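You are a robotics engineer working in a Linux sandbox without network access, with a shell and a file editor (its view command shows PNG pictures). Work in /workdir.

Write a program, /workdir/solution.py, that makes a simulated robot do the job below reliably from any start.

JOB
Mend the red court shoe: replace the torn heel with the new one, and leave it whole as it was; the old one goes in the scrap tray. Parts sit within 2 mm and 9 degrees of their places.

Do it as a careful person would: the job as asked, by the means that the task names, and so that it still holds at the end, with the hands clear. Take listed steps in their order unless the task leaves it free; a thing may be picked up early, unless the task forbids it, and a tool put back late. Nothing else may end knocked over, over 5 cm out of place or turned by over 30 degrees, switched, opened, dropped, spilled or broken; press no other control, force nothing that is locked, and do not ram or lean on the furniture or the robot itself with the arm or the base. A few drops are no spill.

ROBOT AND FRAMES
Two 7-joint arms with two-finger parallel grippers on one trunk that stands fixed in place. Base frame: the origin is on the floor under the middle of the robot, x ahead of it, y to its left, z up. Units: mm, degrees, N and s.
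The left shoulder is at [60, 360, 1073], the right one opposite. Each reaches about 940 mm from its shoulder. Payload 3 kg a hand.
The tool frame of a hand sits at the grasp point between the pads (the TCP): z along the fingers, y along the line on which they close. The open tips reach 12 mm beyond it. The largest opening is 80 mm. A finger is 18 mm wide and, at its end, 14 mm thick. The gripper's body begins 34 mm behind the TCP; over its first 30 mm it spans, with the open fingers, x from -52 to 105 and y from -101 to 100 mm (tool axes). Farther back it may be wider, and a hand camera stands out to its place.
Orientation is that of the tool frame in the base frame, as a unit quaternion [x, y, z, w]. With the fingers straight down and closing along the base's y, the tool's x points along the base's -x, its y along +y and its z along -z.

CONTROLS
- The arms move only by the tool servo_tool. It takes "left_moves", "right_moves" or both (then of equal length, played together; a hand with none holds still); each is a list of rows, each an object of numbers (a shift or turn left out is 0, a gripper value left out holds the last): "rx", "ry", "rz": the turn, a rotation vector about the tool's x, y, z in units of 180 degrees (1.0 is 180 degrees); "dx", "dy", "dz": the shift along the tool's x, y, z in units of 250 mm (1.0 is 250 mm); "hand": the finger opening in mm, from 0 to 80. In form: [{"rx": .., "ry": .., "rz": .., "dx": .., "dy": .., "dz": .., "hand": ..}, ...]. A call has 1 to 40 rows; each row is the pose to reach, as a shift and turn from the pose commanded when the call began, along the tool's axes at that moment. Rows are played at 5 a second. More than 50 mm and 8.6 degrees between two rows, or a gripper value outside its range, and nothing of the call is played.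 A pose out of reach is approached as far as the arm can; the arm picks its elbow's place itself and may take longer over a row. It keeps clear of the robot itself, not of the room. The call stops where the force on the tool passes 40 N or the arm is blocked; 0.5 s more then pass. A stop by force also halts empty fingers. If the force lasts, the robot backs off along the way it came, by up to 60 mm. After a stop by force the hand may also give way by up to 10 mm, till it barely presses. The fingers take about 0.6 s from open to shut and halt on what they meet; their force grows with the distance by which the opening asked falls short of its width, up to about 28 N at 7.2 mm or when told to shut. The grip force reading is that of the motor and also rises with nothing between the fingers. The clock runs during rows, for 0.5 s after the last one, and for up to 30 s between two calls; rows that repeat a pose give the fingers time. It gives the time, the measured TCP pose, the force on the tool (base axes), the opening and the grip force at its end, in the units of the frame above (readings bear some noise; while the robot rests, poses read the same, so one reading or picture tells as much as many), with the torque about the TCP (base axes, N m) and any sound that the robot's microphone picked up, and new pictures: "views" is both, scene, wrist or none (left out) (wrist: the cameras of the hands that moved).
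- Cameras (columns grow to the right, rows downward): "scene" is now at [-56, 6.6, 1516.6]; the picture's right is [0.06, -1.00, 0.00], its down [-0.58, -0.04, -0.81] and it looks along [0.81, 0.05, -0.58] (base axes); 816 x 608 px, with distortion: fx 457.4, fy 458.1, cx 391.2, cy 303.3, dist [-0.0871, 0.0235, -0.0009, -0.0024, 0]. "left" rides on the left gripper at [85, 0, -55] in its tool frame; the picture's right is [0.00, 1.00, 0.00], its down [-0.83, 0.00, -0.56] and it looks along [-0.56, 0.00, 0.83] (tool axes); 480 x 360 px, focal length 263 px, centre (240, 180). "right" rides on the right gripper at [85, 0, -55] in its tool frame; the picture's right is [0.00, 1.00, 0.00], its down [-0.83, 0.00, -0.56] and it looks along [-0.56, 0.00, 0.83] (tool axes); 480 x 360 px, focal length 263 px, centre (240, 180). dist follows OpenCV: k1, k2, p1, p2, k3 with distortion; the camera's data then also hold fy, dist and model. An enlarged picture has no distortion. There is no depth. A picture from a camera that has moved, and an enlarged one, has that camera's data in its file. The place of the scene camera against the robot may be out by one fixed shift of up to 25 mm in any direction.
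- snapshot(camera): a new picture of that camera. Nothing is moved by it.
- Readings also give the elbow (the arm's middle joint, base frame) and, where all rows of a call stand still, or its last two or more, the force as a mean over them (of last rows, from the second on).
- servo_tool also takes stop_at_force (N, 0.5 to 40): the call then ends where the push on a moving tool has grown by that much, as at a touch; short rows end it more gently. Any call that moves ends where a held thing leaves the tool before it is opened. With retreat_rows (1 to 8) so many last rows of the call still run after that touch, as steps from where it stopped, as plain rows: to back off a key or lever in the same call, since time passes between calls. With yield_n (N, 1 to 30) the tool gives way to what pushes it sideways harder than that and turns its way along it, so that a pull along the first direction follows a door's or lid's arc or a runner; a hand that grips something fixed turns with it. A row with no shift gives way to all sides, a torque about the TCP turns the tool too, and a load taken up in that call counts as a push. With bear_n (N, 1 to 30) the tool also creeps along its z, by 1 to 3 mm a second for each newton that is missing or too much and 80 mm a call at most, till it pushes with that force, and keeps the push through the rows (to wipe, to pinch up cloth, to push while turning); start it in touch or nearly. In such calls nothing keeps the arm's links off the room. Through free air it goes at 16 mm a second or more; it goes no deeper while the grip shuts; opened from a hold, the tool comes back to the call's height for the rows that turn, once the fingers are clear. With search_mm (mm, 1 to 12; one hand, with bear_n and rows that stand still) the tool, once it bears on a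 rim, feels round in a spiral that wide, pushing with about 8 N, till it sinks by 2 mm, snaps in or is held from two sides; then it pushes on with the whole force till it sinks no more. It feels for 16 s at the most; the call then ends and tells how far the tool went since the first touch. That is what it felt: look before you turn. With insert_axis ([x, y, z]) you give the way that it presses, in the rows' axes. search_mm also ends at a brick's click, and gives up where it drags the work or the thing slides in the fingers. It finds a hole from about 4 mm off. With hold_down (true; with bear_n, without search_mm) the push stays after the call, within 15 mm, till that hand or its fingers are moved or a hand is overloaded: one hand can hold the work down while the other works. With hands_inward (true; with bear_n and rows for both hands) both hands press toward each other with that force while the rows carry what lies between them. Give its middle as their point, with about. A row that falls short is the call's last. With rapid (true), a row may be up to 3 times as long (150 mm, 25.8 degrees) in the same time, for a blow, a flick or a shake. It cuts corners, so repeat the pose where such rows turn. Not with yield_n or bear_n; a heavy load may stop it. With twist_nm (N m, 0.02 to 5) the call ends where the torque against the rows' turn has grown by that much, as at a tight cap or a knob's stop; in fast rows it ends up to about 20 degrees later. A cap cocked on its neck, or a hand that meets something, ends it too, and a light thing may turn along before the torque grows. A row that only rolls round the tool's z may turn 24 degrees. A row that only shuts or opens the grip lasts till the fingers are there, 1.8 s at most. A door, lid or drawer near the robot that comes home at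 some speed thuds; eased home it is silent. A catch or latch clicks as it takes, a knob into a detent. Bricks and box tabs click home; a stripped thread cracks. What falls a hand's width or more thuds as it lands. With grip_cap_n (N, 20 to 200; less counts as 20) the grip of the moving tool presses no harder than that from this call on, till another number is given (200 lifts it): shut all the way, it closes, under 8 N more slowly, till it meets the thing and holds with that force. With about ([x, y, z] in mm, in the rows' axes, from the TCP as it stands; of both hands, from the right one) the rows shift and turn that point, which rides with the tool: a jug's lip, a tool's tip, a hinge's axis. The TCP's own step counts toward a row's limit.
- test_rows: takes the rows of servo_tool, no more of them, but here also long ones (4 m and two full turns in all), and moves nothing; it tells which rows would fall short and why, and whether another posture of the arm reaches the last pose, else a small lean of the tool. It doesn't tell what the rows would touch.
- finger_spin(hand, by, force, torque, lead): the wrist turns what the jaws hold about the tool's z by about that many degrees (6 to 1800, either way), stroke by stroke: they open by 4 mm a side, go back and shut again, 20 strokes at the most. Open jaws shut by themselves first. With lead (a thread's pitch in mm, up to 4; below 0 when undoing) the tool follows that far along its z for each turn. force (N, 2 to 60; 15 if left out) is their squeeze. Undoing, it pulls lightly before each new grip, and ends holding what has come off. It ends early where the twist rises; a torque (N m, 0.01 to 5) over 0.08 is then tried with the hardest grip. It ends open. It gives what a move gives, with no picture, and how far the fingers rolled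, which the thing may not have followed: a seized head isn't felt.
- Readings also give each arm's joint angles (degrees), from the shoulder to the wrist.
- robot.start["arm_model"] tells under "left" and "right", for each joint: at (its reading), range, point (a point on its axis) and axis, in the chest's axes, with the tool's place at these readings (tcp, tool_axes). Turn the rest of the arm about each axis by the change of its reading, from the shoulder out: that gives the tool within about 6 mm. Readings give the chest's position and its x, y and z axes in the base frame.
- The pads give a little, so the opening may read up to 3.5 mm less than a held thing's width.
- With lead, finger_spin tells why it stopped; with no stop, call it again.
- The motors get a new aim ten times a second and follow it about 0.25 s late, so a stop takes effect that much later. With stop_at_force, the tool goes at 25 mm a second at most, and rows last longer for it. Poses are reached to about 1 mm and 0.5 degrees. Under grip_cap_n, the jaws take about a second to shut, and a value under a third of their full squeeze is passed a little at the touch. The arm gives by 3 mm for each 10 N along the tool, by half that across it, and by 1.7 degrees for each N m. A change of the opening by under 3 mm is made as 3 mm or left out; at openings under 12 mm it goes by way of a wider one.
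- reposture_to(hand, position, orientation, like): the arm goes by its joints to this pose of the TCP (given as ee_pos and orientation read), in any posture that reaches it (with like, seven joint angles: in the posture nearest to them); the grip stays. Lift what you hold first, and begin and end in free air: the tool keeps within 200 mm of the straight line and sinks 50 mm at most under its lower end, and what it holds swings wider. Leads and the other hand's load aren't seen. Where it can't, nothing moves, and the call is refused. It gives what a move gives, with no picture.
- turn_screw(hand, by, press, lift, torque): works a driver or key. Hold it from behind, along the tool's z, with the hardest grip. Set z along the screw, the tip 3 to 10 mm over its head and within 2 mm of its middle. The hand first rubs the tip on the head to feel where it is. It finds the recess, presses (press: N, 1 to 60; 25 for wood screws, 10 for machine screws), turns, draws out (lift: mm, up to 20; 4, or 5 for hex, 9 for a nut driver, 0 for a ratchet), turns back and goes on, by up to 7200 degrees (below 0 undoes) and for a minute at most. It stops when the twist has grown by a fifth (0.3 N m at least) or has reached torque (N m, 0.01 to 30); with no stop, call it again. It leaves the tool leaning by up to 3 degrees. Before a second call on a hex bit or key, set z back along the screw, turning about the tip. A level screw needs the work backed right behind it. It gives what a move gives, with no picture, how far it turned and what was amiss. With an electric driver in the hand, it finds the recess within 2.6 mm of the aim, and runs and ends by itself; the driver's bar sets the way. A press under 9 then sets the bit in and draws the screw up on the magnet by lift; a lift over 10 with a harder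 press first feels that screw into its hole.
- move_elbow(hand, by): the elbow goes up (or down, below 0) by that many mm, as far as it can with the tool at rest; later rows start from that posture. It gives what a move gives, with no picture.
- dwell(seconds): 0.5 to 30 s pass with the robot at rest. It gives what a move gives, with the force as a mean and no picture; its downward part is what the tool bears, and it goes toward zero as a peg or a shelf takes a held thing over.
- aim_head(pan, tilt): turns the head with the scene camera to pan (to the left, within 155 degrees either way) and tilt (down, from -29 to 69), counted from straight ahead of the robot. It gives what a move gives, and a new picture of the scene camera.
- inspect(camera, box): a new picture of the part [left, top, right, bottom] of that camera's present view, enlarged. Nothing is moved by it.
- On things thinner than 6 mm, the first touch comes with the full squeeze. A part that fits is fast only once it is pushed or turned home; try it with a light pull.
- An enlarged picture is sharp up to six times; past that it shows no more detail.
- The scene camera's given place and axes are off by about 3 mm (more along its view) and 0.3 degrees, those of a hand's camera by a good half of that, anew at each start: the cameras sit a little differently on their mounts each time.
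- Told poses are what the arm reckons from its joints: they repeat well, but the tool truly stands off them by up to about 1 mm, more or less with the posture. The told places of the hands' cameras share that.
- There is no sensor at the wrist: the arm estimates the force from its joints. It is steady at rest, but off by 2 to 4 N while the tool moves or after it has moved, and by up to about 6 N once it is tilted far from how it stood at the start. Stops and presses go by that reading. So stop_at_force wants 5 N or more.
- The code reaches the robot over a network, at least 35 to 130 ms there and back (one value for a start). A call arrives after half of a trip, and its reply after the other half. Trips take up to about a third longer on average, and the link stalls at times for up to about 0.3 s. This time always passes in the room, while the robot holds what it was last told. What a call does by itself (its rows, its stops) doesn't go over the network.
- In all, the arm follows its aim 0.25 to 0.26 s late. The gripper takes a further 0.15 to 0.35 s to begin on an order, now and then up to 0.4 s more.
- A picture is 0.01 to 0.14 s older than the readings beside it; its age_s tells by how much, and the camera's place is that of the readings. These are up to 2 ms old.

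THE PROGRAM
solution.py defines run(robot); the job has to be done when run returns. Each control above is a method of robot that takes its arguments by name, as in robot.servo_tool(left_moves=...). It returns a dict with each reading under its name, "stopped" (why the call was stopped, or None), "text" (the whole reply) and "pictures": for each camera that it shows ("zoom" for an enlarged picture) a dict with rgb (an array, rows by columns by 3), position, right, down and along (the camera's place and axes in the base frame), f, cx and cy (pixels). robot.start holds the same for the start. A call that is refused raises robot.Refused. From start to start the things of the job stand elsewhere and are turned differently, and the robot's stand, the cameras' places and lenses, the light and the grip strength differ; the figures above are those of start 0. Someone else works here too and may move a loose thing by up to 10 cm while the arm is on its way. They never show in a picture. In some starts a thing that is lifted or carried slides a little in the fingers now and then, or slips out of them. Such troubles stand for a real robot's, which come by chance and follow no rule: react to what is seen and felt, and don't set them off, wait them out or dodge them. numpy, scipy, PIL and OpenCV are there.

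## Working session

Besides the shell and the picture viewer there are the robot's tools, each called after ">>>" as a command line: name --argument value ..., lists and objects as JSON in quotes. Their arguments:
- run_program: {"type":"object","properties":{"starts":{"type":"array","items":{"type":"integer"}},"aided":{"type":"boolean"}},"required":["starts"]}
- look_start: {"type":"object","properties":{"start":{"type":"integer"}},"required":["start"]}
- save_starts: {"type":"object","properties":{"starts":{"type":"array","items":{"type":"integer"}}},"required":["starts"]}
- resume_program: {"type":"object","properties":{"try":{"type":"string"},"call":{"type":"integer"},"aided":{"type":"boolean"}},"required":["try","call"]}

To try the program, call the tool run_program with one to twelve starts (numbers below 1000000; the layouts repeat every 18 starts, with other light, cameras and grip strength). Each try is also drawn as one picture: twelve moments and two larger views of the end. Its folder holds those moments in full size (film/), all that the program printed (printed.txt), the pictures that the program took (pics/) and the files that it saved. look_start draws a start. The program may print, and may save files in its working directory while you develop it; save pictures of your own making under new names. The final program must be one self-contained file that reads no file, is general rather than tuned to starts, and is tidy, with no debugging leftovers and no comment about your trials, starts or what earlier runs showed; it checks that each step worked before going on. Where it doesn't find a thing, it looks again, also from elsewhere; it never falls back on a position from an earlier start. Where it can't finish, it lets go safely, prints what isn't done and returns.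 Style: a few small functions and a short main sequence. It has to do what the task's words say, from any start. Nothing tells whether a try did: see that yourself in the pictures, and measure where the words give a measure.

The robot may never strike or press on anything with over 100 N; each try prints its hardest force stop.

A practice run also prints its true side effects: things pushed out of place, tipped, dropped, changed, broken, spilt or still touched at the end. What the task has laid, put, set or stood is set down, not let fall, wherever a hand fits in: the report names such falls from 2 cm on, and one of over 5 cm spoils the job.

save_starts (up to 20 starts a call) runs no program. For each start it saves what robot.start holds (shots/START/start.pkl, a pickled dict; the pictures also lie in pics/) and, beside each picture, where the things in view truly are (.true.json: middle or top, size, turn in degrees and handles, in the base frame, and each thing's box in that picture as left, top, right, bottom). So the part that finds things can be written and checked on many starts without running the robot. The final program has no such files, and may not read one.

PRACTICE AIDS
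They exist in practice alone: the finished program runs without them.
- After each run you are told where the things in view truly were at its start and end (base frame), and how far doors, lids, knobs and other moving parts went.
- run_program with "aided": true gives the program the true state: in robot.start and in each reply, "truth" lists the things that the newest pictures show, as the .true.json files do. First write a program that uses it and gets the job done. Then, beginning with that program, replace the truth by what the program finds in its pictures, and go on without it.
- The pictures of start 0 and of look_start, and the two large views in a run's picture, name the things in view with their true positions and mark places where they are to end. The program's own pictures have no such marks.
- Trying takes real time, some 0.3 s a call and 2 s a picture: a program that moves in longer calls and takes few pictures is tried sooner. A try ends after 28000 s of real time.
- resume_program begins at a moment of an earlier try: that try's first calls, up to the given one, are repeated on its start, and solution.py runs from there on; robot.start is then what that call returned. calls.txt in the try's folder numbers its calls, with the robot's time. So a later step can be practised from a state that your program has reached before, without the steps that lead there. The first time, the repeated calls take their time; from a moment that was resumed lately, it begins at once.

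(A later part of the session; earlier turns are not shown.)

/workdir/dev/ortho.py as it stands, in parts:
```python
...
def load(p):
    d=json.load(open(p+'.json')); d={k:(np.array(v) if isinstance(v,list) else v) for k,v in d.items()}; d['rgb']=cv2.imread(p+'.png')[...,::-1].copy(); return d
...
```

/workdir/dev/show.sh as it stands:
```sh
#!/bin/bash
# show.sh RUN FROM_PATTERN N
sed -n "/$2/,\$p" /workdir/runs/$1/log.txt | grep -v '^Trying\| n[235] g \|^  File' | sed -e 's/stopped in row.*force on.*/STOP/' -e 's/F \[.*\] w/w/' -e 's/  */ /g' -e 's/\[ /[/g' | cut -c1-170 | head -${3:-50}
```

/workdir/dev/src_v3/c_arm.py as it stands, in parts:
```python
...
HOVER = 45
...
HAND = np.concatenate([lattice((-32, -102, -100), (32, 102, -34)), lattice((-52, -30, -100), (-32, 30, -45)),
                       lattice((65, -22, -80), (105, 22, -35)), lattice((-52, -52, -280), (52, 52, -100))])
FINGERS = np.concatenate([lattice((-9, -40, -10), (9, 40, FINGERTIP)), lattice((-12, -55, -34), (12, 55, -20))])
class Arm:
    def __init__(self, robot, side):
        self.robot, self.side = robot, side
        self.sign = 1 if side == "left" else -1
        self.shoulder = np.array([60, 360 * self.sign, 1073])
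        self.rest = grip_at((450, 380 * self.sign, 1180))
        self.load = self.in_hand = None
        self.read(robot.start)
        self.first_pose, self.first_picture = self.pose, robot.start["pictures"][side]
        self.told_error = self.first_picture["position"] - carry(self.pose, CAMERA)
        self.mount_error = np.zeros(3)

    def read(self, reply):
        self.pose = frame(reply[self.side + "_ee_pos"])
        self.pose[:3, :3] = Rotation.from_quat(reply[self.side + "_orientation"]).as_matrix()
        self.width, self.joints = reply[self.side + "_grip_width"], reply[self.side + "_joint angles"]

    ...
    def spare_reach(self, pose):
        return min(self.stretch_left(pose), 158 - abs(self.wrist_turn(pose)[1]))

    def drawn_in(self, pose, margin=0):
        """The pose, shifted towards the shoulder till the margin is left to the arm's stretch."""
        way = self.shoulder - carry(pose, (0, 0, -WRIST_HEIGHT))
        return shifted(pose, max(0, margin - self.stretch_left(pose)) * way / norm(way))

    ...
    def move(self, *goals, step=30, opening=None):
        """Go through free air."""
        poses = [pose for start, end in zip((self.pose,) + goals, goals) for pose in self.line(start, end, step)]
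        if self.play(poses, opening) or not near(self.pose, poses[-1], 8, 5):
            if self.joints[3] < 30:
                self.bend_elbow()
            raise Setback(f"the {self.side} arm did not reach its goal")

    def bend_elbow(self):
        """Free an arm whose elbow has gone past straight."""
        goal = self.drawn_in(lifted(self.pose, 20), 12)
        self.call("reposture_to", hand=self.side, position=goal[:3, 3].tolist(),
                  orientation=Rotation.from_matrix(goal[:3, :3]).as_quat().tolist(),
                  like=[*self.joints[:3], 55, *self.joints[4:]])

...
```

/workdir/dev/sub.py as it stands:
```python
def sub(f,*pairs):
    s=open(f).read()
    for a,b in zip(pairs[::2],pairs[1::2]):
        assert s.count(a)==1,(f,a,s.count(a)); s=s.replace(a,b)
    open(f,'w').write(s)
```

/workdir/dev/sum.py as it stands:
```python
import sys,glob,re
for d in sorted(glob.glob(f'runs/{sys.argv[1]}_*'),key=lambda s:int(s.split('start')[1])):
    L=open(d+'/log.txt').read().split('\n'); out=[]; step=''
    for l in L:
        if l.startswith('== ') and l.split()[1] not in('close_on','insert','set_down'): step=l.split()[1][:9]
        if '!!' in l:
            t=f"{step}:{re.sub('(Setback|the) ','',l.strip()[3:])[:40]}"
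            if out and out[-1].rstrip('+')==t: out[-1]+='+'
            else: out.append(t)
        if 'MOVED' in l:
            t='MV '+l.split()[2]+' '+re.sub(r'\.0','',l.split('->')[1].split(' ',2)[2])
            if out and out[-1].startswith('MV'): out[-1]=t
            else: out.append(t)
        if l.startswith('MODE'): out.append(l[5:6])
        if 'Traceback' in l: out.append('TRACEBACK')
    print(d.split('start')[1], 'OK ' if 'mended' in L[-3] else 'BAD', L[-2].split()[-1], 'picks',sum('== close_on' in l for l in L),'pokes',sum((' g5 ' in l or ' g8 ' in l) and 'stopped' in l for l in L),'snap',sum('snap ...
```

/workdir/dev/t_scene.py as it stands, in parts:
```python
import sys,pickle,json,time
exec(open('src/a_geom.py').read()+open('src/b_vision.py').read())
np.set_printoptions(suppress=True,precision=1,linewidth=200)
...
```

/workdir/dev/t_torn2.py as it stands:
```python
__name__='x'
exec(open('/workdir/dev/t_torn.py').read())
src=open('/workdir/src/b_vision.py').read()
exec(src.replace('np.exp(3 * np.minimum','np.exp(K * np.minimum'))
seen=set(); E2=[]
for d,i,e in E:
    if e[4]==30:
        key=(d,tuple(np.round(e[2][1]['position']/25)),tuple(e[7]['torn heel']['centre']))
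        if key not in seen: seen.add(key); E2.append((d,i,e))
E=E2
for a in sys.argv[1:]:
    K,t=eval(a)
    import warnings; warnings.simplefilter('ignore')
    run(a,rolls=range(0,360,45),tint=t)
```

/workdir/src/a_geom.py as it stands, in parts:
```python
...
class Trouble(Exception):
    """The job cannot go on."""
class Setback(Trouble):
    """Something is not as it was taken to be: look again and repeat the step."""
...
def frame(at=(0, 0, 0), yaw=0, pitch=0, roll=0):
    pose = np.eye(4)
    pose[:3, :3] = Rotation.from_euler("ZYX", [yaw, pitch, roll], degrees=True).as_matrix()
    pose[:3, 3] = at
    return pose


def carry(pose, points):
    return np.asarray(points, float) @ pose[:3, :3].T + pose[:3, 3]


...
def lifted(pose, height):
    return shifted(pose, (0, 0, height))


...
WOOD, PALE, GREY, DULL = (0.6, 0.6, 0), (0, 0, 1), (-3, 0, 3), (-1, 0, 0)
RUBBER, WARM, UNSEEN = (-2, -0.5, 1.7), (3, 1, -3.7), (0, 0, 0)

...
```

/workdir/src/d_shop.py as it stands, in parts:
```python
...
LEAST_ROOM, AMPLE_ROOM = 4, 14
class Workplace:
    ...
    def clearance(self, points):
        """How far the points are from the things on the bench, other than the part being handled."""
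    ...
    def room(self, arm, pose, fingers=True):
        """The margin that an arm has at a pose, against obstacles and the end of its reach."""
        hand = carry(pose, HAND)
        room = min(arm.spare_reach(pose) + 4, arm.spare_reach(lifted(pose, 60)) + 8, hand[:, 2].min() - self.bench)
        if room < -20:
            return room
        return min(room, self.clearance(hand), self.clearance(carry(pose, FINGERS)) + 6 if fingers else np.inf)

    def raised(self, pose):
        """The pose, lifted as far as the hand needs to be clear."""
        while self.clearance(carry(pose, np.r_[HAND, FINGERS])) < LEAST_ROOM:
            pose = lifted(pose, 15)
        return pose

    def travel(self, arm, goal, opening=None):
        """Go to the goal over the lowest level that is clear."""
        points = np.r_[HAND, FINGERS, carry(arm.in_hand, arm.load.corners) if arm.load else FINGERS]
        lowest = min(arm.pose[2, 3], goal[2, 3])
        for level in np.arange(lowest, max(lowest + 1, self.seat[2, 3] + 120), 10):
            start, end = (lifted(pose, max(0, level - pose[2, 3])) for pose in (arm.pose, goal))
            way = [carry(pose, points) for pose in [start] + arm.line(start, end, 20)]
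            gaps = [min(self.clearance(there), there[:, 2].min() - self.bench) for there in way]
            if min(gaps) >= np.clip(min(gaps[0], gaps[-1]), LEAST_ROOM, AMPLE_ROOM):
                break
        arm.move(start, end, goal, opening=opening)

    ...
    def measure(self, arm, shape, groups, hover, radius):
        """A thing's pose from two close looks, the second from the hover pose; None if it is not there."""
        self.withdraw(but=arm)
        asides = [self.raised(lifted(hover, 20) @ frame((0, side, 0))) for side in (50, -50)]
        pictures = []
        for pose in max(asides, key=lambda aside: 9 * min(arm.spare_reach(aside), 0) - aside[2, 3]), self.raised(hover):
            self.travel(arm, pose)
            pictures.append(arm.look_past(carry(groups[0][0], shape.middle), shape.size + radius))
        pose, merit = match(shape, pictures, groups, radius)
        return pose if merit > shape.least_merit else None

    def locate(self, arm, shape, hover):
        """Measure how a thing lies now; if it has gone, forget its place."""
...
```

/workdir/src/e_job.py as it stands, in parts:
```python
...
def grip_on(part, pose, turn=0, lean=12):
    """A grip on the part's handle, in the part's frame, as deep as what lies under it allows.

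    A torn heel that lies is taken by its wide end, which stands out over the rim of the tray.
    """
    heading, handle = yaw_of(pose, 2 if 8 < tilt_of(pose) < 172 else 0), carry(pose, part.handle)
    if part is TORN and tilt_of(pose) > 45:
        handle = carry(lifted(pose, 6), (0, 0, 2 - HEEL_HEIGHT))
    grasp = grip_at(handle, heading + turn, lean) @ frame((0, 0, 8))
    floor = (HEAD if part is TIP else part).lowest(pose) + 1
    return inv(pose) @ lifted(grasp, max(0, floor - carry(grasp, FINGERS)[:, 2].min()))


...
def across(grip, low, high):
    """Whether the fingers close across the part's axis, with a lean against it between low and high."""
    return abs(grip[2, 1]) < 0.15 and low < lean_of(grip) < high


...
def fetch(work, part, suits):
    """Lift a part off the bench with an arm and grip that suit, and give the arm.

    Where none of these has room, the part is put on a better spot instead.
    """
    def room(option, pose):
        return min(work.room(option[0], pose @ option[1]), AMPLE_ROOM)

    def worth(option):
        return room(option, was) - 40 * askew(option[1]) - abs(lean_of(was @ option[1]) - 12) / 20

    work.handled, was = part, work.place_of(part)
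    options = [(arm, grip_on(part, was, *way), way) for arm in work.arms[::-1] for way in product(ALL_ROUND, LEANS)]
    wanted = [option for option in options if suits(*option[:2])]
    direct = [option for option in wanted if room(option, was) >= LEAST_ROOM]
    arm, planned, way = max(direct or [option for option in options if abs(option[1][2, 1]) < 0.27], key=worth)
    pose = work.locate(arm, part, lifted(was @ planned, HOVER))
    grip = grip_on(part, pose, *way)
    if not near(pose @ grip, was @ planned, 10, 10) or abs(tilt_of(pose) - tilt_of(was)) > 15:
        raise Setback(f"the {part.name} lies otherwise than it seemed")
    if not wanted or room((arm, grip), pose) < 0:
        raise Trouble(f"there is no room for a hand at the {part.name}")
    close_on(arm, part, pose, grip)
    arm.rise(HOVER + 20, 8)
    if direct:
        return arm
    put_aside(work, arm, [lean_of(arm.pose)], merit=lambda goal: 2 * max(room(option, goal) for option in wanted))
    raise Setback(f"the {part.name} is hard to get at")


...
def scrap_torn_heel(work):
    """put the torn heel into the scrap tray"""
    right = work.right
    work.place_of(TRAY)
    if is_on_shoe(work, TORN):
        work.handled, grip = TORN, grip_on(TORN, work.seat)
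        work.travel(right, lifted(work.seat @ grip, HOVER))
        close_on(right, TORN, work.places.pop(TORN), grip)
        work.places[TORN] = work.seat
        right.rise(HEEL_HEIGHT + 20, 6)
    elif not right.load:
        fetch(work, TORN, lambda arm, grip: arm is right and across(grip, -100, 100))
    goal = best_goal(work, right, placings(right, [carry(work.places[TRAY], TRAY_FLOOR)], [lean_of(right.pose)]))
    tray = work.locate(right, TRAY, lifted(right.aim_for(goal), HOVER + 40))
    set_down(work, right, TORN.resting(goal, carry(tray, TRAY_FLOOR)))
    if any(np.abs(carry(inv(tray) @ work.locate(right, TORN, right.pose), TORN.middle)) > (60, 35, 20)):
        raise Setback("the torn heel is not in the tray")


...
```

```bash
cd /workdir; python3 dev/sum.py 037 420; dev/show.sh 037_start0 'pull_tip' 24; echo; dev/show.sh 037_start11 'DROP' 200 | grep -v r100 | head -40
```

```text
0 BAD 599.8 picks 1 pokes 0 snap 0 | B ; MV heel [-765, -479, 13] y3 t90 ; park_tip:heel tip slipped out of right hand ; park_tip:heel tip is not where it was++ ; stand_up:heel tip is not where it was ; park_tip:heel tip is not where it was ; stand_up:heel tip is not where it was ; park_tip:Trouble heel tip is not to be seen
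4 OK  152.6 picks 4 pokes 1 snap 0 | B ; scrap_tor:torn heel slipped out of right hand ; scrap_tor:fingers did not get hold of torn heel ; scrap_tor:torn heel lies otherwise than it seemed
5 BAD 644.5 picks 3 pokes 1 snap 0 | B ; scrap_tor:torn heel slipped out of right hand ; scrap_tor:fingers did not get hold of torn heel ; scrap_tor:torn heel lies otherwise than it seemed ; scrap_tor:torn heel is not where it was+++++ ; scrap_tor:torn heel lies otherwise than it seemed+++ ; scrap_tor:torn heel is not where it was ; scrap_tor:torn heel lies otherwise than it seemed ; scrap_tor:torn heel is not where it was++++
7 BAD 172.1 picks 6 pokes 1 snap 0 | B ; scrap_tor:torn heel slipped out of right hand+ ; scrap_tor:fingers did not get hold of torn heel+ ; MV tray [677, -146, 864] y-103 t0 ; scrap_tor:fingers did not get hold of torn heel ; scrap_tor:torn heel is not where it was ; scrap_tor:Trouble there is no room for a hand at t
8 BAD 118.5 picks 3 pokes 1 snap 0 | B ; scrap_tor:torn heel slipped out of right hand ; scrap_tor:fingers did not get hold of torn heel ; scrap_tor:Trouble there is no room for a hand at t
10 BAD 593.4 picks 4 pokes 1 snap 0 | B ; scrap_tor:torn heel slipped out of right hand ; scrap_tor:fingers did not get hold of torn heel ; scrap_tor:torn heel lies otherwise than it seemed+ ; MV tray [714, -181, 864] y-91 t0 ; scrap_tor:torn heel is hard to get at ; scrap_tor:torn heel is not where it was ; scrap_tor:torn heel lies otherwise than it seemed ; scrap_tor:torn heel is not where it was++++++ ; scrap_tor:Trouble torn heel is not to be seen
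11 BAD 287.3 picks 3 pokes 1 snap 0 | B ; scrap_tor:torn heel slipped out of right hand ; scrap_tor:fingers did not get hold of torn heel ; scrap_tor:torn heel is not where it was++ ; scrap_tor:left arm did not reach its goal++++++++++++++
12 OK  157.8 picks 5 pokes 1 snap 0 | B ; scrap_tor:torn heel slipped out of right hand ; scrap_tor:fingers did not get hold of torn heel ; scrap_tor:torn heel slipped out of right hand
== pull_tip #12 t17
 match heel tip's head r6 merit 0.69 0s [761.4 -127.3 1008.1] ypr [90. 0. 0.] mid [761.4 -127. 1012.2] truth@16 [761. -126. 1006.] y90 t0 [10, 11]
 #17 t27 l n24 g [761.4 -23.6 1070.9] w 0.0 
 #19 t31 l n16 g6 [758.6 -25.2 1023.3] w 0.0 STOP
== close_on #20 t33 right turn 0 lean 12 world 90 12
 #22 t38 r n13 g6 [761.5 -127.9 1023.2] w 50.0 
 #24 t44 r n17 g [761.6 -127.4 1052.6] w 24.8 ['heard: pop']
 #24 t44 HELD heel tip [2.4 -0.4 17.5 0. -0.2] hand z 1053
== park_tip #26 t51
 #27 t56 r n17 g [648.1 -7.7 954.9] w 0.0 stopped in row 17 (right hand): the held thing left the tool; the comm 
 #27 t56 HELD heel tip [223.6 21.5 298.2 48. -28.1] hand z 955
 MOVED small heel tip @27 [493.0, -29.0, 616.0] y-13.0 -> @28 [-776.0, -485.0, 13.0] y-148.0 t90
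 MOVED small heel tip @28 [-776.0, -485.0, 13.0] y-148.0 -> @29 [-765.0, -479.0, 13.0] y3.0 t90
 !! Setback the heel tip slipped out of the right hand
== park_tip #29 t60
 match heel tip r30 merit 0.16 1s [785.3 -120.5 860.2] ypr [6.1 -6.2 -64.4] mid [785.8 -122.2 859.5] truth@33 [-765. -479. 13.] y3 t90 [12, 13]
 !! Setback the heel tip is not where it was
== park_tip #33 t64
 match heel tip r100 merit 0.22 10s [661.9 -281.8 863.4] ypr [121.1 -74.7 152.3] mid [662. -283.5 864.1] truth@36 [-765. -479. 13.] y3 t90 [14]
 match heel tip r100 merit 0.17 6s [619.6 -264.8 869.2] ypr [108.4 46.9 -114.4] mid [621. -263.6 869.6] truth@38 [-765. -479. 13.] y3 t90 [15]
 match heel tip r100 merit 0.12 6s [731.8 -76.4 863.9] ypr [-111.1 88.7 68.9] mid [733.6 -76.4 863.6] truth@40 [-765. -479. 13.] y3 t90 [16]
 match heel tip r100 merit 0.10 6s [631.6 382. 863.3] ypr [54.1 54.2 -30.9] mid [631.7 380.6 862.2] truth@42 [-765. -479. 13.] y3 t90 [17]
 match heel tip r100 merit 0.31 7s [643.2 -312.1 859.8] ypr [0.5 -24.5 -60.6] mid [643.8 -313.7 859. ] truth@44 [-765. -479. 13.] y3 t90 [18]
 match heel tip r100 merit 0.24 6s [636.6 -179.2 863.4] ypr [173.2 -72.6 135.8] mid [637.6 -180.6 864. ] truth@46 [-765. -479. 13.] y3 t90 [19]

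 DROP at [701. -156.7 1060.8] ypr [89.9 -12.3 0.3]
 #41 t82 r n4 g [701.2 -156.5 1060.7] w 43.5 ['heard: thud, thud']
 #41 t82 HELD torn heel [750.2 -326.8 890.4 150. -109.9] hand z 1061
 #42 t84 HELD torn heel [893.4 -257. 870.8 107. -33.9] hand z 1061
 !! Setback the torn heel slipped out of the right hand
== scrap_torn_heel #44 t88
== close_on #45 t90 right turn 0 lean 12 world 90 12
 #47 t94 r n13 g6 [761.9 -77. 1006.9] w 80.1 
 !! Setback the fingers did not get hold of the torn heel
== scrap_torn_heel #50 t100
 match torn heel r30 merit 0.17 1s [689.9 22.7 863.6] ypr [-13. -68.9 -154.2] mid [669.1 17.2 871.8] truth@57 [953. -845. 19.] y56 t107 [15, 16]
 !! Setback the torn heel is not where it was
== scrap_torn_heel #57 t115
 match torn heel r30 merit 0.10 1s [664.1 2. 900.4] ypr [3. 0. 0.] mid [664.8 2. 877.4] truth@80 [953. -845. 19.] y56 t107 [25, 26]
 !! Setback the torn heel is not where it was
== scrap_torn_heel #80 t164
 match torn heel r30 merit 0.11 1s [650.6 -304.5 860.4] ypr [91.9 68.6 -177.8] mid [650.7 -282.9 868.1] truth@103 [953. -845. 19.] y56 t107 [35, 36]
 !! Setback the torn heel is not where it was
== scrap_torn_heel #103 t216
 !! Setback the left arm did not reach its goal
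== scrap_torn_heel #122 t263
 !! Setback the left arm did not reach its goal
== scrap_torn_heel #123 t264
 !! Setback the left arm did not reach its goal
== scrap_torn_heel #124 t266
 !! Setback the left arm did not reach its goal
== scrap_torn_heel #125 t268
 !! Setback the left arm did not reach its goal
== scrap_torn_heel #126 t270
 !! Setback the left arm did not reach its goal
== scrap_torn_heel #127 t271
 !! Setback the left arm did not reach its goal
== scrap_torn_heel #128 t273
 !! Setback the left arm did not reach its goal
== scrap_torn_heel #129 t275
 !! Setback the left arm did not reach its goal
== scrap_torn_heel #130 t277
 !! Setback the left arm did not reach its goal
== scrap_torn_heel #131 t278
 !! Setback the left arm did not reach its goal
```

```bash
cd /workdir; sed -n '/#103 t216/,$p' runs/037_start11/log.txt | grep -v '^Trying' | cut -c1-230 | head -24; sed -n 112,128p runs/037_start11/calls.txt
```

```text
== scrap_torn_heel #103 t216
 match torn heel r100 merit 0.16 3s [ 649.2 -163.3  863.8] ypr [175.   70.9 170.1] mid [ 627.3 -165.3  870.5] truth@106 [ 953. -845.   19.] y56 t107 [37]
 match torn heel r100 merit 0.17 2s [ 599.5 -198.1  863.1] ypr [  15.8  -39.2 -114.2] mid [ 600.1 -219.8  870.8] truth@108 [ 953. -845.   19.] y56 t107 [38]
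 match torn heel r100 merit 0.12 2s [686.9 -25.9 874.5] ypr [ -76.3   56.  -118.6] mid [669.6 -39.9 880.1] truth@110 [ 953. -845.   19.] y56 t107 [39]
 match torn heel r100 merit 0.15 2s [656.4 430.2 863.1] ypr [  64.9  -45.5 -112.4] mid [673.2 416.  869.7] truth@112 [ 953. -845.   19.] y56 t107 [40]
 match torn heel r100 merit 0.18 2s [ 814.  -141.7  862.4] ypr [ -0.  -64.5 157.2] mid [ 795.2 -132.8  872.2] truth@114 [ 953. -845.   19.] y56 t107 [41]
 match torn heel r100 merit 0.11 2s [703.5 -17.  862.4] ypr [ 12.9 -49.2 145.6] mid [687.   -7.4 875.4] truth@116 [ 953. -845.   19.] y56 t107 [42]
 match torn heel r100 merit 0.11 2s [695.1  25.5 874.5] ypr [ -59.4   40.9 -125.8] mid [683.8   8.  884.2] truth@119 [ 953. -845.   19.] y56 t107 [43]
 match torn heel r100 merit 0.10 2s [689.6 446.2 863.1] ypr [ -13.6  -35.4 -114.6] mid [679.9 427.  871.3] truth@121 [ 953. -845.   19.] y56 t107 [44]
   !! Setback the left arm did not reach its goal
== scrap_torn_heel #122 t263
   #123 t264 l n5 g [ 775.9  -63.8 1021.2] F [-0.8  0.4 -0.3] w 8.1 stopped in row 5 (left hand): the force on the tool passed its limit a 
   !! Setback the left arm did not reach its goal
== scrap_torn_heel #123 t264
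   !! Setback the left arm did not reach its goal
== scrap_torn_heel #124 t266
   #125 t268 l n5 g [ 775.6  -64.7 1020.7] F [-0.7  2.1  1.7] w 0.0 stopped in row 5 (left hand): the force on the tool passed its limit a 
   !! Setback the left arm did not reach its goal
== scrap_torn_heel #125 t268
   #126 t270 l n5 g [ 775.5  -65.2 1020.9] F [-0.5  0.9  3.7] w 0.0 stopped in row 5 (left hand): the force on the tool passed its limit a 
   !! Setback the left arm did not reach its goal
== scrap_torn_heel #126 t270
   #127 t271 l n5 g [ 774.4  -64.8 1021. ] F [-2.   1.6  3.5] w 0.0 stopped in row 5 (left hand): the force on the tool passed its limit a 
   !! Setback the left arm did not reach its goal
112 232.8 s inspect
113 238.0 s servo_tool
114 238.0 s inspect
115 242.3 s servo_tool
116 242.3 s inspect
117 248.5 s servo_tool
118 251.7 s servo_tool
119 251.8 s inspect
120 256.3 s servo_tool
121 256.4 s inspect
122 262.8 s servo_tool
123 264.5 s servo_tool
124 266.2 s servo_tool
125 267.7 s servo_tool
126 269.6 s servo_tool
127 271.3 s servo_tool
128 273.0 s servo_tool
```

View /workdir/runs/037_start11/film.png

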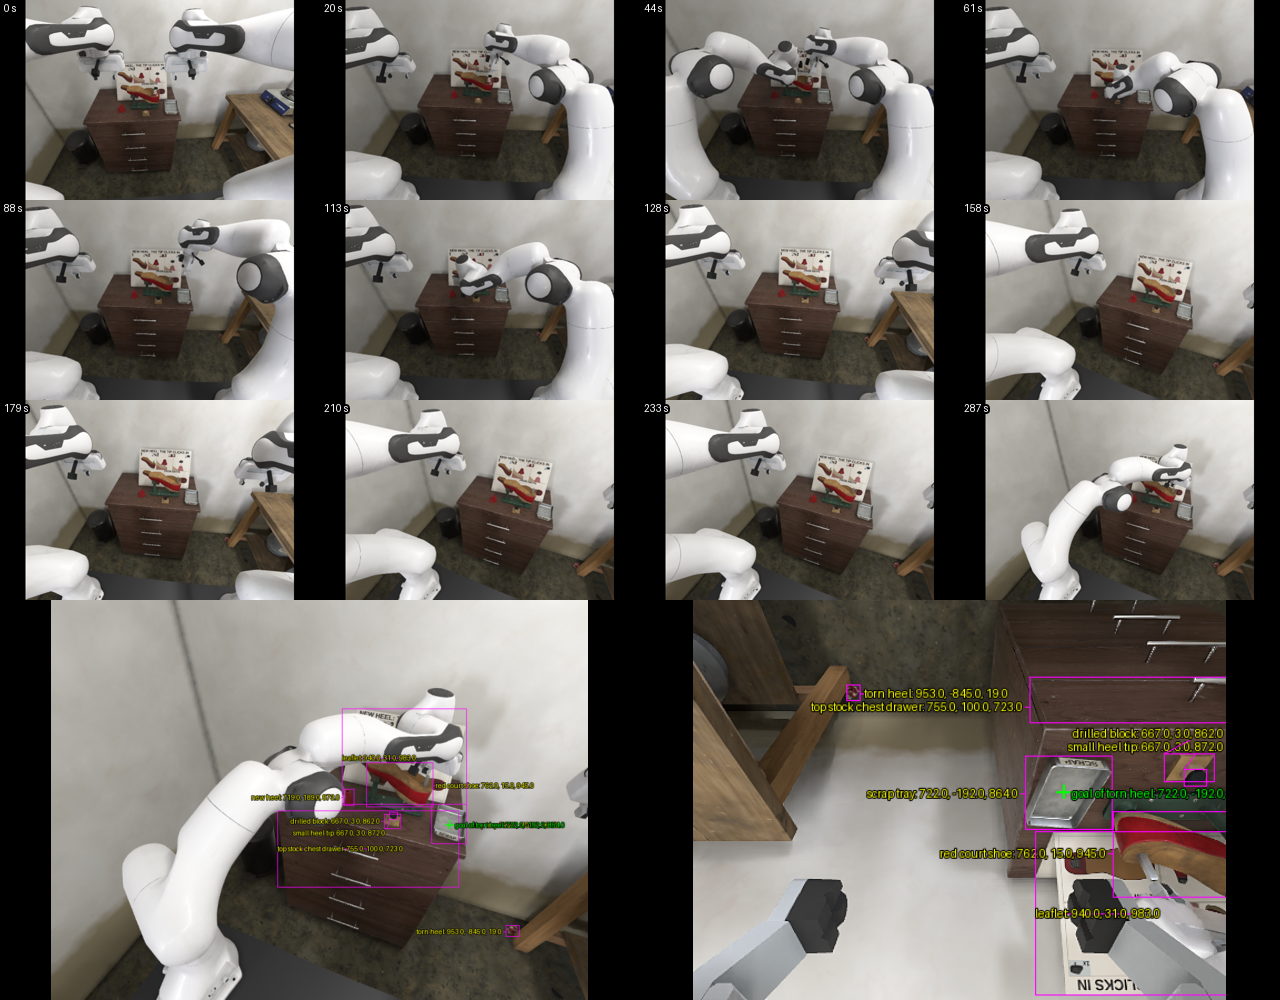

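```bash
cd /workdir; dev/show.sh 037_start7 'DROP' 200 | grep -v r100 | head -34;echo; dev/show.sh 037_start10 'set_down #' 200 | head -22;  dev/show.sh 037_start12 'DROP' 200 | grep -v r100 | sed -n 8,22p
```

```text
 DROP at [618. -188. 1031.3] ypr [89.8 -12.4 -0.1]
 #48 t98 r n4 g [618.2 -188. 1031.3] w 43.2 
 #48 t98 HELD torn heel [38.8 -44.6 153.6 107. -11.8] hand z 1031
 !! Setback the torn heel slipped out of the right hand
== scrap_torn_heel #51 t104
== close_on #52 t106 right turn 0 lean 12 world 89 12
 #54 t110 r n12 g6 [711.2 -77.3 1007.7] w 80.0 
 !! Setback the fingers did not get hold of the torn heel
== scrap_torn_heel #57 t117
 match torn heel r30 merit 0.38 1s [684.4 -197.3 866.6] ypr [78.8 -8.4 107.1] mid [662.8 -193.3 873.4] truth@64 [663. -193. 873.] y78 t107 [15, 16]
== close_on #64 t131 right turn 81 lean 128 world -9 21
 #66 t136 r n13 g6 [641.4 -190.6 892.9] w 79.8 STOP
 !! Setback the fingers did not get hold of the torn heel
== scrap_torn_heel #67 t138
 match torn heel r30 merit 0.56 1s [684.5 -197.8 866.2] ypr [77.9 -8. 107.3] mid [663. -193.5 873.1] truth@71 [663. -193. 873.] y78 t107 [17, 18]
== close_on #71 t142 right turn 54 lean 120 world 5 12
 #73 t147 r n12 g6 [642.4 -191.4 890.9] w 80.0 
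 MOVED torn heel @73 [663.0, -193.0, 873.0] y77.0 -> @74 [696.0, -172.0, 873.0] y56.0 t107
 MOVED scrap tray @73 [675.0, -185.0, 864.0] y-97.0 -> @74 [677.0, -146.0, 864.0] y-103.0 t0
 !! Setback the fingers did not get hold of the torn heel
== scrap_torn_heel #76 t154
 match torn heel r30 merit 0.13 1s [714.1 -184.4 866.4] ypr [55.7 -7.7 107.2] mid [695.8 -172.1 873.2] truth@80 [696. -172. 873.] y56 t107 [19, 20]
 !! Setback the torn heel is not where it was
== scrap_torn_heel #80 t157
 match torn heel r30 merit 0.24 1s [714. -184. 866.3] ypr [55.9 -7.8 106.7] mid [695.6 -171.8 873. ] truth@87 [696. -172. 873.] y56 t107 [22, 23]
 !! Trouble there is no room for a hand at the torn heel
FAILED
calls 87 time 172.1

== set_down #69 t140 [659.9 50.8 862.2] ypr [48.2 -64.4 134.6]
 #71 t150 r n25 g6 [617.2 51.4 886.4] w 51.6 STOP
 #71 t150 HELD torn heel [-8.3 -7.6 20.9 108. -8.8] hand z 886
 !! Setback the torn heel is hard to get at
== scrap_torn_heel #73 t153
 match torn heel r30 merit 0.10 1s [608.8 54.1 900.9] ypr [160.7 0. -0. ] mid [608.1 54.4 877.9] truth@77 [634. 46. 870.] y-6 t107 [21, 22]
 !! Setback the torn heel is not where it was
== scrap_torn_heel #77 t158
 match torn heel r100 merit 0.21 3s [646. 62.8 861.2] ypr [-25.3 -64.1 -131.2] mid [626.6 52.8 868.5] truth@80 [634. 46. 870.] y-6 t107 [23]
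 match torn heel r100 merit 0.23 2s [642.2 31.9 862.6] ypr [-166.9 67.7 -156.4] mid [620.9 36.5 869.9] truth@82 [634. 46. 870.] y-6 t107 [24]
 match torn heel r100 merit 0.22 2s [638.9 30.3 862.6] ypr [-170.7 61.3 -156.9] mid [618.8 36.2 872.1] truth@84 [634. 46. 870.] y-6 t107 [25]
 match torn heel r100 merit 0.16 2s [635.8 72.9 873.4] ypr [-76.9 34.1 -119.3] mid [617.8 61.6 882.3] truth@86 [634. 46. 870.] y-6 t107 [26]
 match torn heel r100 merit 0.19 2s [693.9 -246.3 861.6] ypr [103.8 -2.4 126.6] mid [675.9 -250.6 875.4] truth@88 [634. 46. 870.] y-6 t107 [27]
 match torn heel r100 merit 0.17 2s [635.4 75.3 861.6] ypr [134.5 -15.6 107.7] mid [620.6 59.1 868.6] truth@90 [634. 46. 870.] y-6 t107 [28]
 match torn heel r100 merit 0.14 2s [655.5 53.4 861.9] ypr [-59.6 -43.3 -113.6] mid [634.4 47.8 869.1] truth@93 [634. 46. 870.] y-6 t107 [29]
 match torn heel r100 merit 0.11 2s [593.3 431.4 861.9] ypr [-130. -11.3 113.9] mid [610.2 418.7 871.2] truth@95 [634. 46. 870.] y-6 t107 [30]
 match torn heel r30 merit 0.24 1s [656.1 44. 862.8] ypr [-5.8 -73.8 179.6] mid [634.3 46.3 869.9] truth@100 [634. 46. 870.] y-6 t107 [31, 32]
 !! Setback the torn heel lies otherwise than it seemed
== scrap_torn_heel #100 t210
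 match torn heel r30 merit 0.16 1s [655.7 44.3 862.4] ypr [-5.3 -73.9 179.7] mid [633.9 46.5 869.5] truth@104 [634. 46. 870.] y-6 t107 [33, 34]
 !! Setback the torn heel is not where it was
== scrap_torn_heel #104 t214
 !! Setback the fingers did not get hold of the torn heel
== scrap_torn_heel #52 t102
 match torn heel r30 merit 0.67 1s [729.9 -240.5 900.5] ypr [60.6 0. 0. ] mid [730.2 -239.8 877.5] truth@59 [730. -239. 877.] y59 t0 [15, 16]
== close_on #59 t116 right turn 0 lean 12 world 61 12
 #61 t121 r n12 g6 [729.5 -241.4 900.6] w 80.1 
 #63 t125 r n10 g [728.8 -241. 952.8] w 0.0 stopped in row 8 (right hand): the held thing left the tool; the comma 
 #63 t125 HELD torn heel [9.6 -1.2 75.5 0. -0.4] hand z 953
 !! Setback the torn heel slipped out of the right hand
== scrap_torn_heel #65 t128
 match torn heel r30 merit 0.69 1s [733.2 -238. 900.5] ypr [60.1 0. 0. ] mid [733.6 -237.4 877.5] truth@69 [733. -236. 877.] y60 t0 [17, 18]
== close_on #69 t132 right turn 0 lean 12 world 60 12
 #71 t137 r n12 g6 [733.2 -238.8 900.5] w 79.8 
 #73 t142 HELD torn heel [2.6 0.3 23.1 0. 0. ] hand z 966
 match scrap tray r30 merit 0.49 0s [735.7 -233.8 877.2] ypr [-3.6 0. 0. ] mid [735.7 -233.8 863.2] truth@77 [736. -233. 864.] y-94 t0 [19, 20]
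== set_down #77 t145 [735.4 -234.4 899.2] ypr [60.1 0. 0.1]
```

```bash
cd /workdir; sed -i 's/^E=E2/E=[x for x in E2 if x[0]=="037_start10" and x[2][7]["torn heel"]["centre"][1]>0] if os.environ.get("B") else [x for x in E2 if x[2][7]["torn heel"]["centre"][1]<0]/; 1i import os' dev/t_torn2.py; T="3,(3,1,-3.7) 3,(3,0,-2) 3,(3,0,-2.5) 3,(4,0,-3.3) 3,(3,1,-3.3) 1,(3,0.5,-3) 1,(4,-1,-2.4)"; (B=1 python3 dev/t_torn2.py $T | grep r30 > /tmp/a.txt) & timeout 550 python3 dev/t_torn2.py $T | grep r30 > /tmp/b.txt; wait; cat /tmp/a.txt /tmp/b.txt
```

```text
3,(3,1,-3.7)           r30 visible 3 ok 1 (>.2: 1, >.3: 0) med 0.24 | bad>.14 1 >.2 0 top [0.1, 0.11, 0.12, 0.18]
3,(3,0,-2)             r30 visible 3 ok 3 (>.2: 3, >.3: 3) med 0.59 | bad>.14 0 >.2 0 top [0.04, 0.07, 0.09, 0.13]
3,(3,0,-2.5)           r30 visible 3 ok 3 (>.2: 3, >.3: 1) med 0.24 | bad>.14 1 >.2 0 top [0.09, 0.09, 0.09, 0.16]
3,(4,0,-3.3)           r30 visible 3 ok 3 (>.2: 3, >.3: 1) med 0.28 | bad>.14 1 >.2 0 top [0.08, 0.08, 0.09, 0.16]
3,(3,1,-3.3)           r30 visible 3 ok 3 (>.2: 3, >.3: 3) med 0.38 | bad>.14 1 >.2 0 top [0.08, 0.08, 0.1, 0.16]
1,(3,0.5,-3)           r30 visible 3 ok 2 (>.2: 2, >.3: 1) med 0.29 | bad>.14 1 >.2 0 top [0.1, 0.1, 0.11, 0.15]
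1,(4,-1,-2.4)          r30 visible 3 ok 2 (>.2: 2, >.3: 1) med 0.32 | bad>.14 1 >.2 0 top [0.1, 0.1, 0.11, 0.14]
3,(3,1,-3.7)           r30 visible 48 ok 36 (>.2: 34, >.3: 29) med 0.53 | bad>.14 12 >.2 8 top [0.24, 0.25, 0.27, 0.28]
3,(3,0,-2)             r30 visible 48 ok 30 (>.2: 28, >.3: 24) med 0.47 | bad>.14 20 >.2 10 top [0.29, 0.3, 0.31, 0.31]
3,(3,0,-2.5)           r30 visible 48 ok 34 (>.2: 33, >.3: 26) med 0.53 | bad>.14 14 >.2 8 top [0.24, 0.24, 0.25, 0.27]
3,(4,0,-3.3)           r30 visible 48 ok 33 (>.2: 32, >.3: 27) med 0.55 | bad>.14 16 >.2 11 top [0.26, 0.26, 0.26, 0.29]
3,(3,1,-3.3)           r30 visible 48 ok 35 (>.2: 33, >.3: 30) med 0.54 | bad>.14 15 >.2 8 top [0.24, 0.26, 0.28, 0.35]
1,(3,0.5,-3)           r30 visible 48 ok 38 (>.2: 36, >.3: 27) med 0.51 | bad>.14 12 >.2 6 top [0.24, 0.24, 0.26, 0.3]
1,(4,-1,-2.4)          r30 visible 48 ok 33 (>.2: 32, >.3: 27) med 0.54 | bad>.14 16 >.2 10 top [0.28, 0.28, 0.29, 0.3]
```

```bash
cd /workdir; python3 - <<'E'
exec(open('dev/sub.py').read())
sub('src/a_geom.py','(3, 1, -3.7)','(3, 1, -3.3)')
sub('src/c_arm.py','''        self.load = self.in_hand = None
''','''        self.load = self.in_hand = None
        self.mishaps = 0
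''','''        """Go through free air."""
''','''        """Go through free air; give up if that fails again and again."""
''','''            if self.joints[3] < 30:
                self.bend_elbow()
            raise Setback(f"the {self.side} arm did not reach its goal")
''','''            self.mishaps += 1
            if self.joints[3] < 30:
                self.bend_elbow()
            raise (Setback if self.mishaps < 3 else Trouble)(f"the {self.side} arm did not reach its goal")
''')
sub('src/d_shop.py','''    def raised(self, pose):
        """The pose, lifted as far as the hand needs to be clear."""
        while self.clearance(carry(pose, np.r_[HAND, FINGERS])) < LEAST_ROOM:
''','''    def raised(self, arm, pose):
        """The pose, lifted as far as the hand needs to be clear."""
        while self.clearance(carry(arm.drawn_in(pose), np.r_[HAND, FINGERS])) < LEAST_ROOM:
''','''        asides = [self.raised(lifted(hover, 20) @ frame((0, side, 0))) for side in (50, -50)]
        pictures = []
        for pose in max(asides, key=lambda aside: 9 * min(arm.spare_reach(aside), 0) - aside[2, 3]), self.raised(hover):
''','''        asides = [self.raised(arm, lifted(hover, 20) @ frame((0, side, 0))) for side in (50, -50)]
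        aside = max(asides, key=lambda pose: 9 * min(arm.spare_reach(pose), 0) - pose[2, 3])
        pictures = []
        for pose in aside, self.raised(arm, hover):
''','''        """Go to the goal over the lowest level that is clear."""
        points = np.r_[HAND, FINGERS, carry(arm.in_hand, arm.load.corners) if arm.load else FINGERS]
''','''        """Go to the goal over the lowest level that is clear."""
        if arm.spare_reach(goal) < -40:
            raise Trouble(f"the {arm.side} arm cannot reach that far")
        points = np.r_[HAND, FINGERS, carry(arm.in_hand, arm.load.corners) if arm.load else FINGERS]
''')
sub('src/e_job.py','lifted(pose, 6), (0, 0, 2','lifted(pose, 9), (0, 0, 2',
'''    pose = work.locate(arm, part, lifted(was @ planned, HOVER))
''','''    if room((arm, planned), was) < -15:
        del work.places[part]
        raise Setback(f"the {part.name} seems to lie where no hand can go")
    pose = work.locate(arm, part, lifted(was @ planned, HOVER))
''','''    if direct:
        return arm
''','''    if suits(arm, planned):
        return arm
''','''lambda arm, grip: arm is right and across(grip, -100, 100))''','''lambda arm, grip: arm is right and across(grip, -180, 180))''')
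E
dev/mk.sh C fit_new_heel; sed -n '/^def fetch(/,/^def stand_up/p' src/e_job.py
```

```text
1094 solution.py
def fetch(work, part, suits):
    """Lift a part off the bench with an arm and grip that suit, and give the arm.

    Where none of these has room, the part is put on a better spot instead.
    """
    def room(option, pose):
        return min(work.room(option[0], pose @ option[1]), AMPLE_ROOM)

    def worth(option):
        return room(option, was) - 40 * askew(option[1]) - abs(lean_of(was @ option[1]) - 12) / 20

    work.handled, was = part, work.place_of(part)
    options = [(arm, grip_on(part, was, *way), way) for arm in work.arms[::-1] for way in product(ALL_ROUND, LEANS)]
    wanted = [option for option in options if suits(*option[:2])]
    direct = [option for option in wanted if room(option, was) >= LEAST_ROOM]
    arm, planned, way = max(direct or [option for option in options if abs(option[1][2, 1]) < 0.27], key=worth)
    if room((arm, planned), was) < -15:
        del work.places[part]
        raise Setback(f"the {part.name} seems to lie where no hand can go")
    pose = work.locate(arm, part, lifted(was @ planned, HOVER))
    grip = grip_on(part, pose, *way)
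    if not near(pose @ grip, was @ planned, 10, 10) or abs(tilt_of(pose) - tilt_of(was)) > 15:
        raise Setback(f"the {part.name} lies otherwise than it seemed")
    if not wanted or room((arm, grip), pose) < 0:
        raise Trouble(f"there is no room for a hand at the {part.name}")
    close_on(arm, part, pose, grip)
    arm.rise(HOVER + 20, 8)
    if suits(arm, planned):
        return arm
    put_aside(work, arm, [lean_of(arm.pose)], merit=lambda goal: 2 * max(room(option, goal) for option in wanted))
    raise Setback(f"the {part.name} is hard to get at")


def stand_up(work, part):
```

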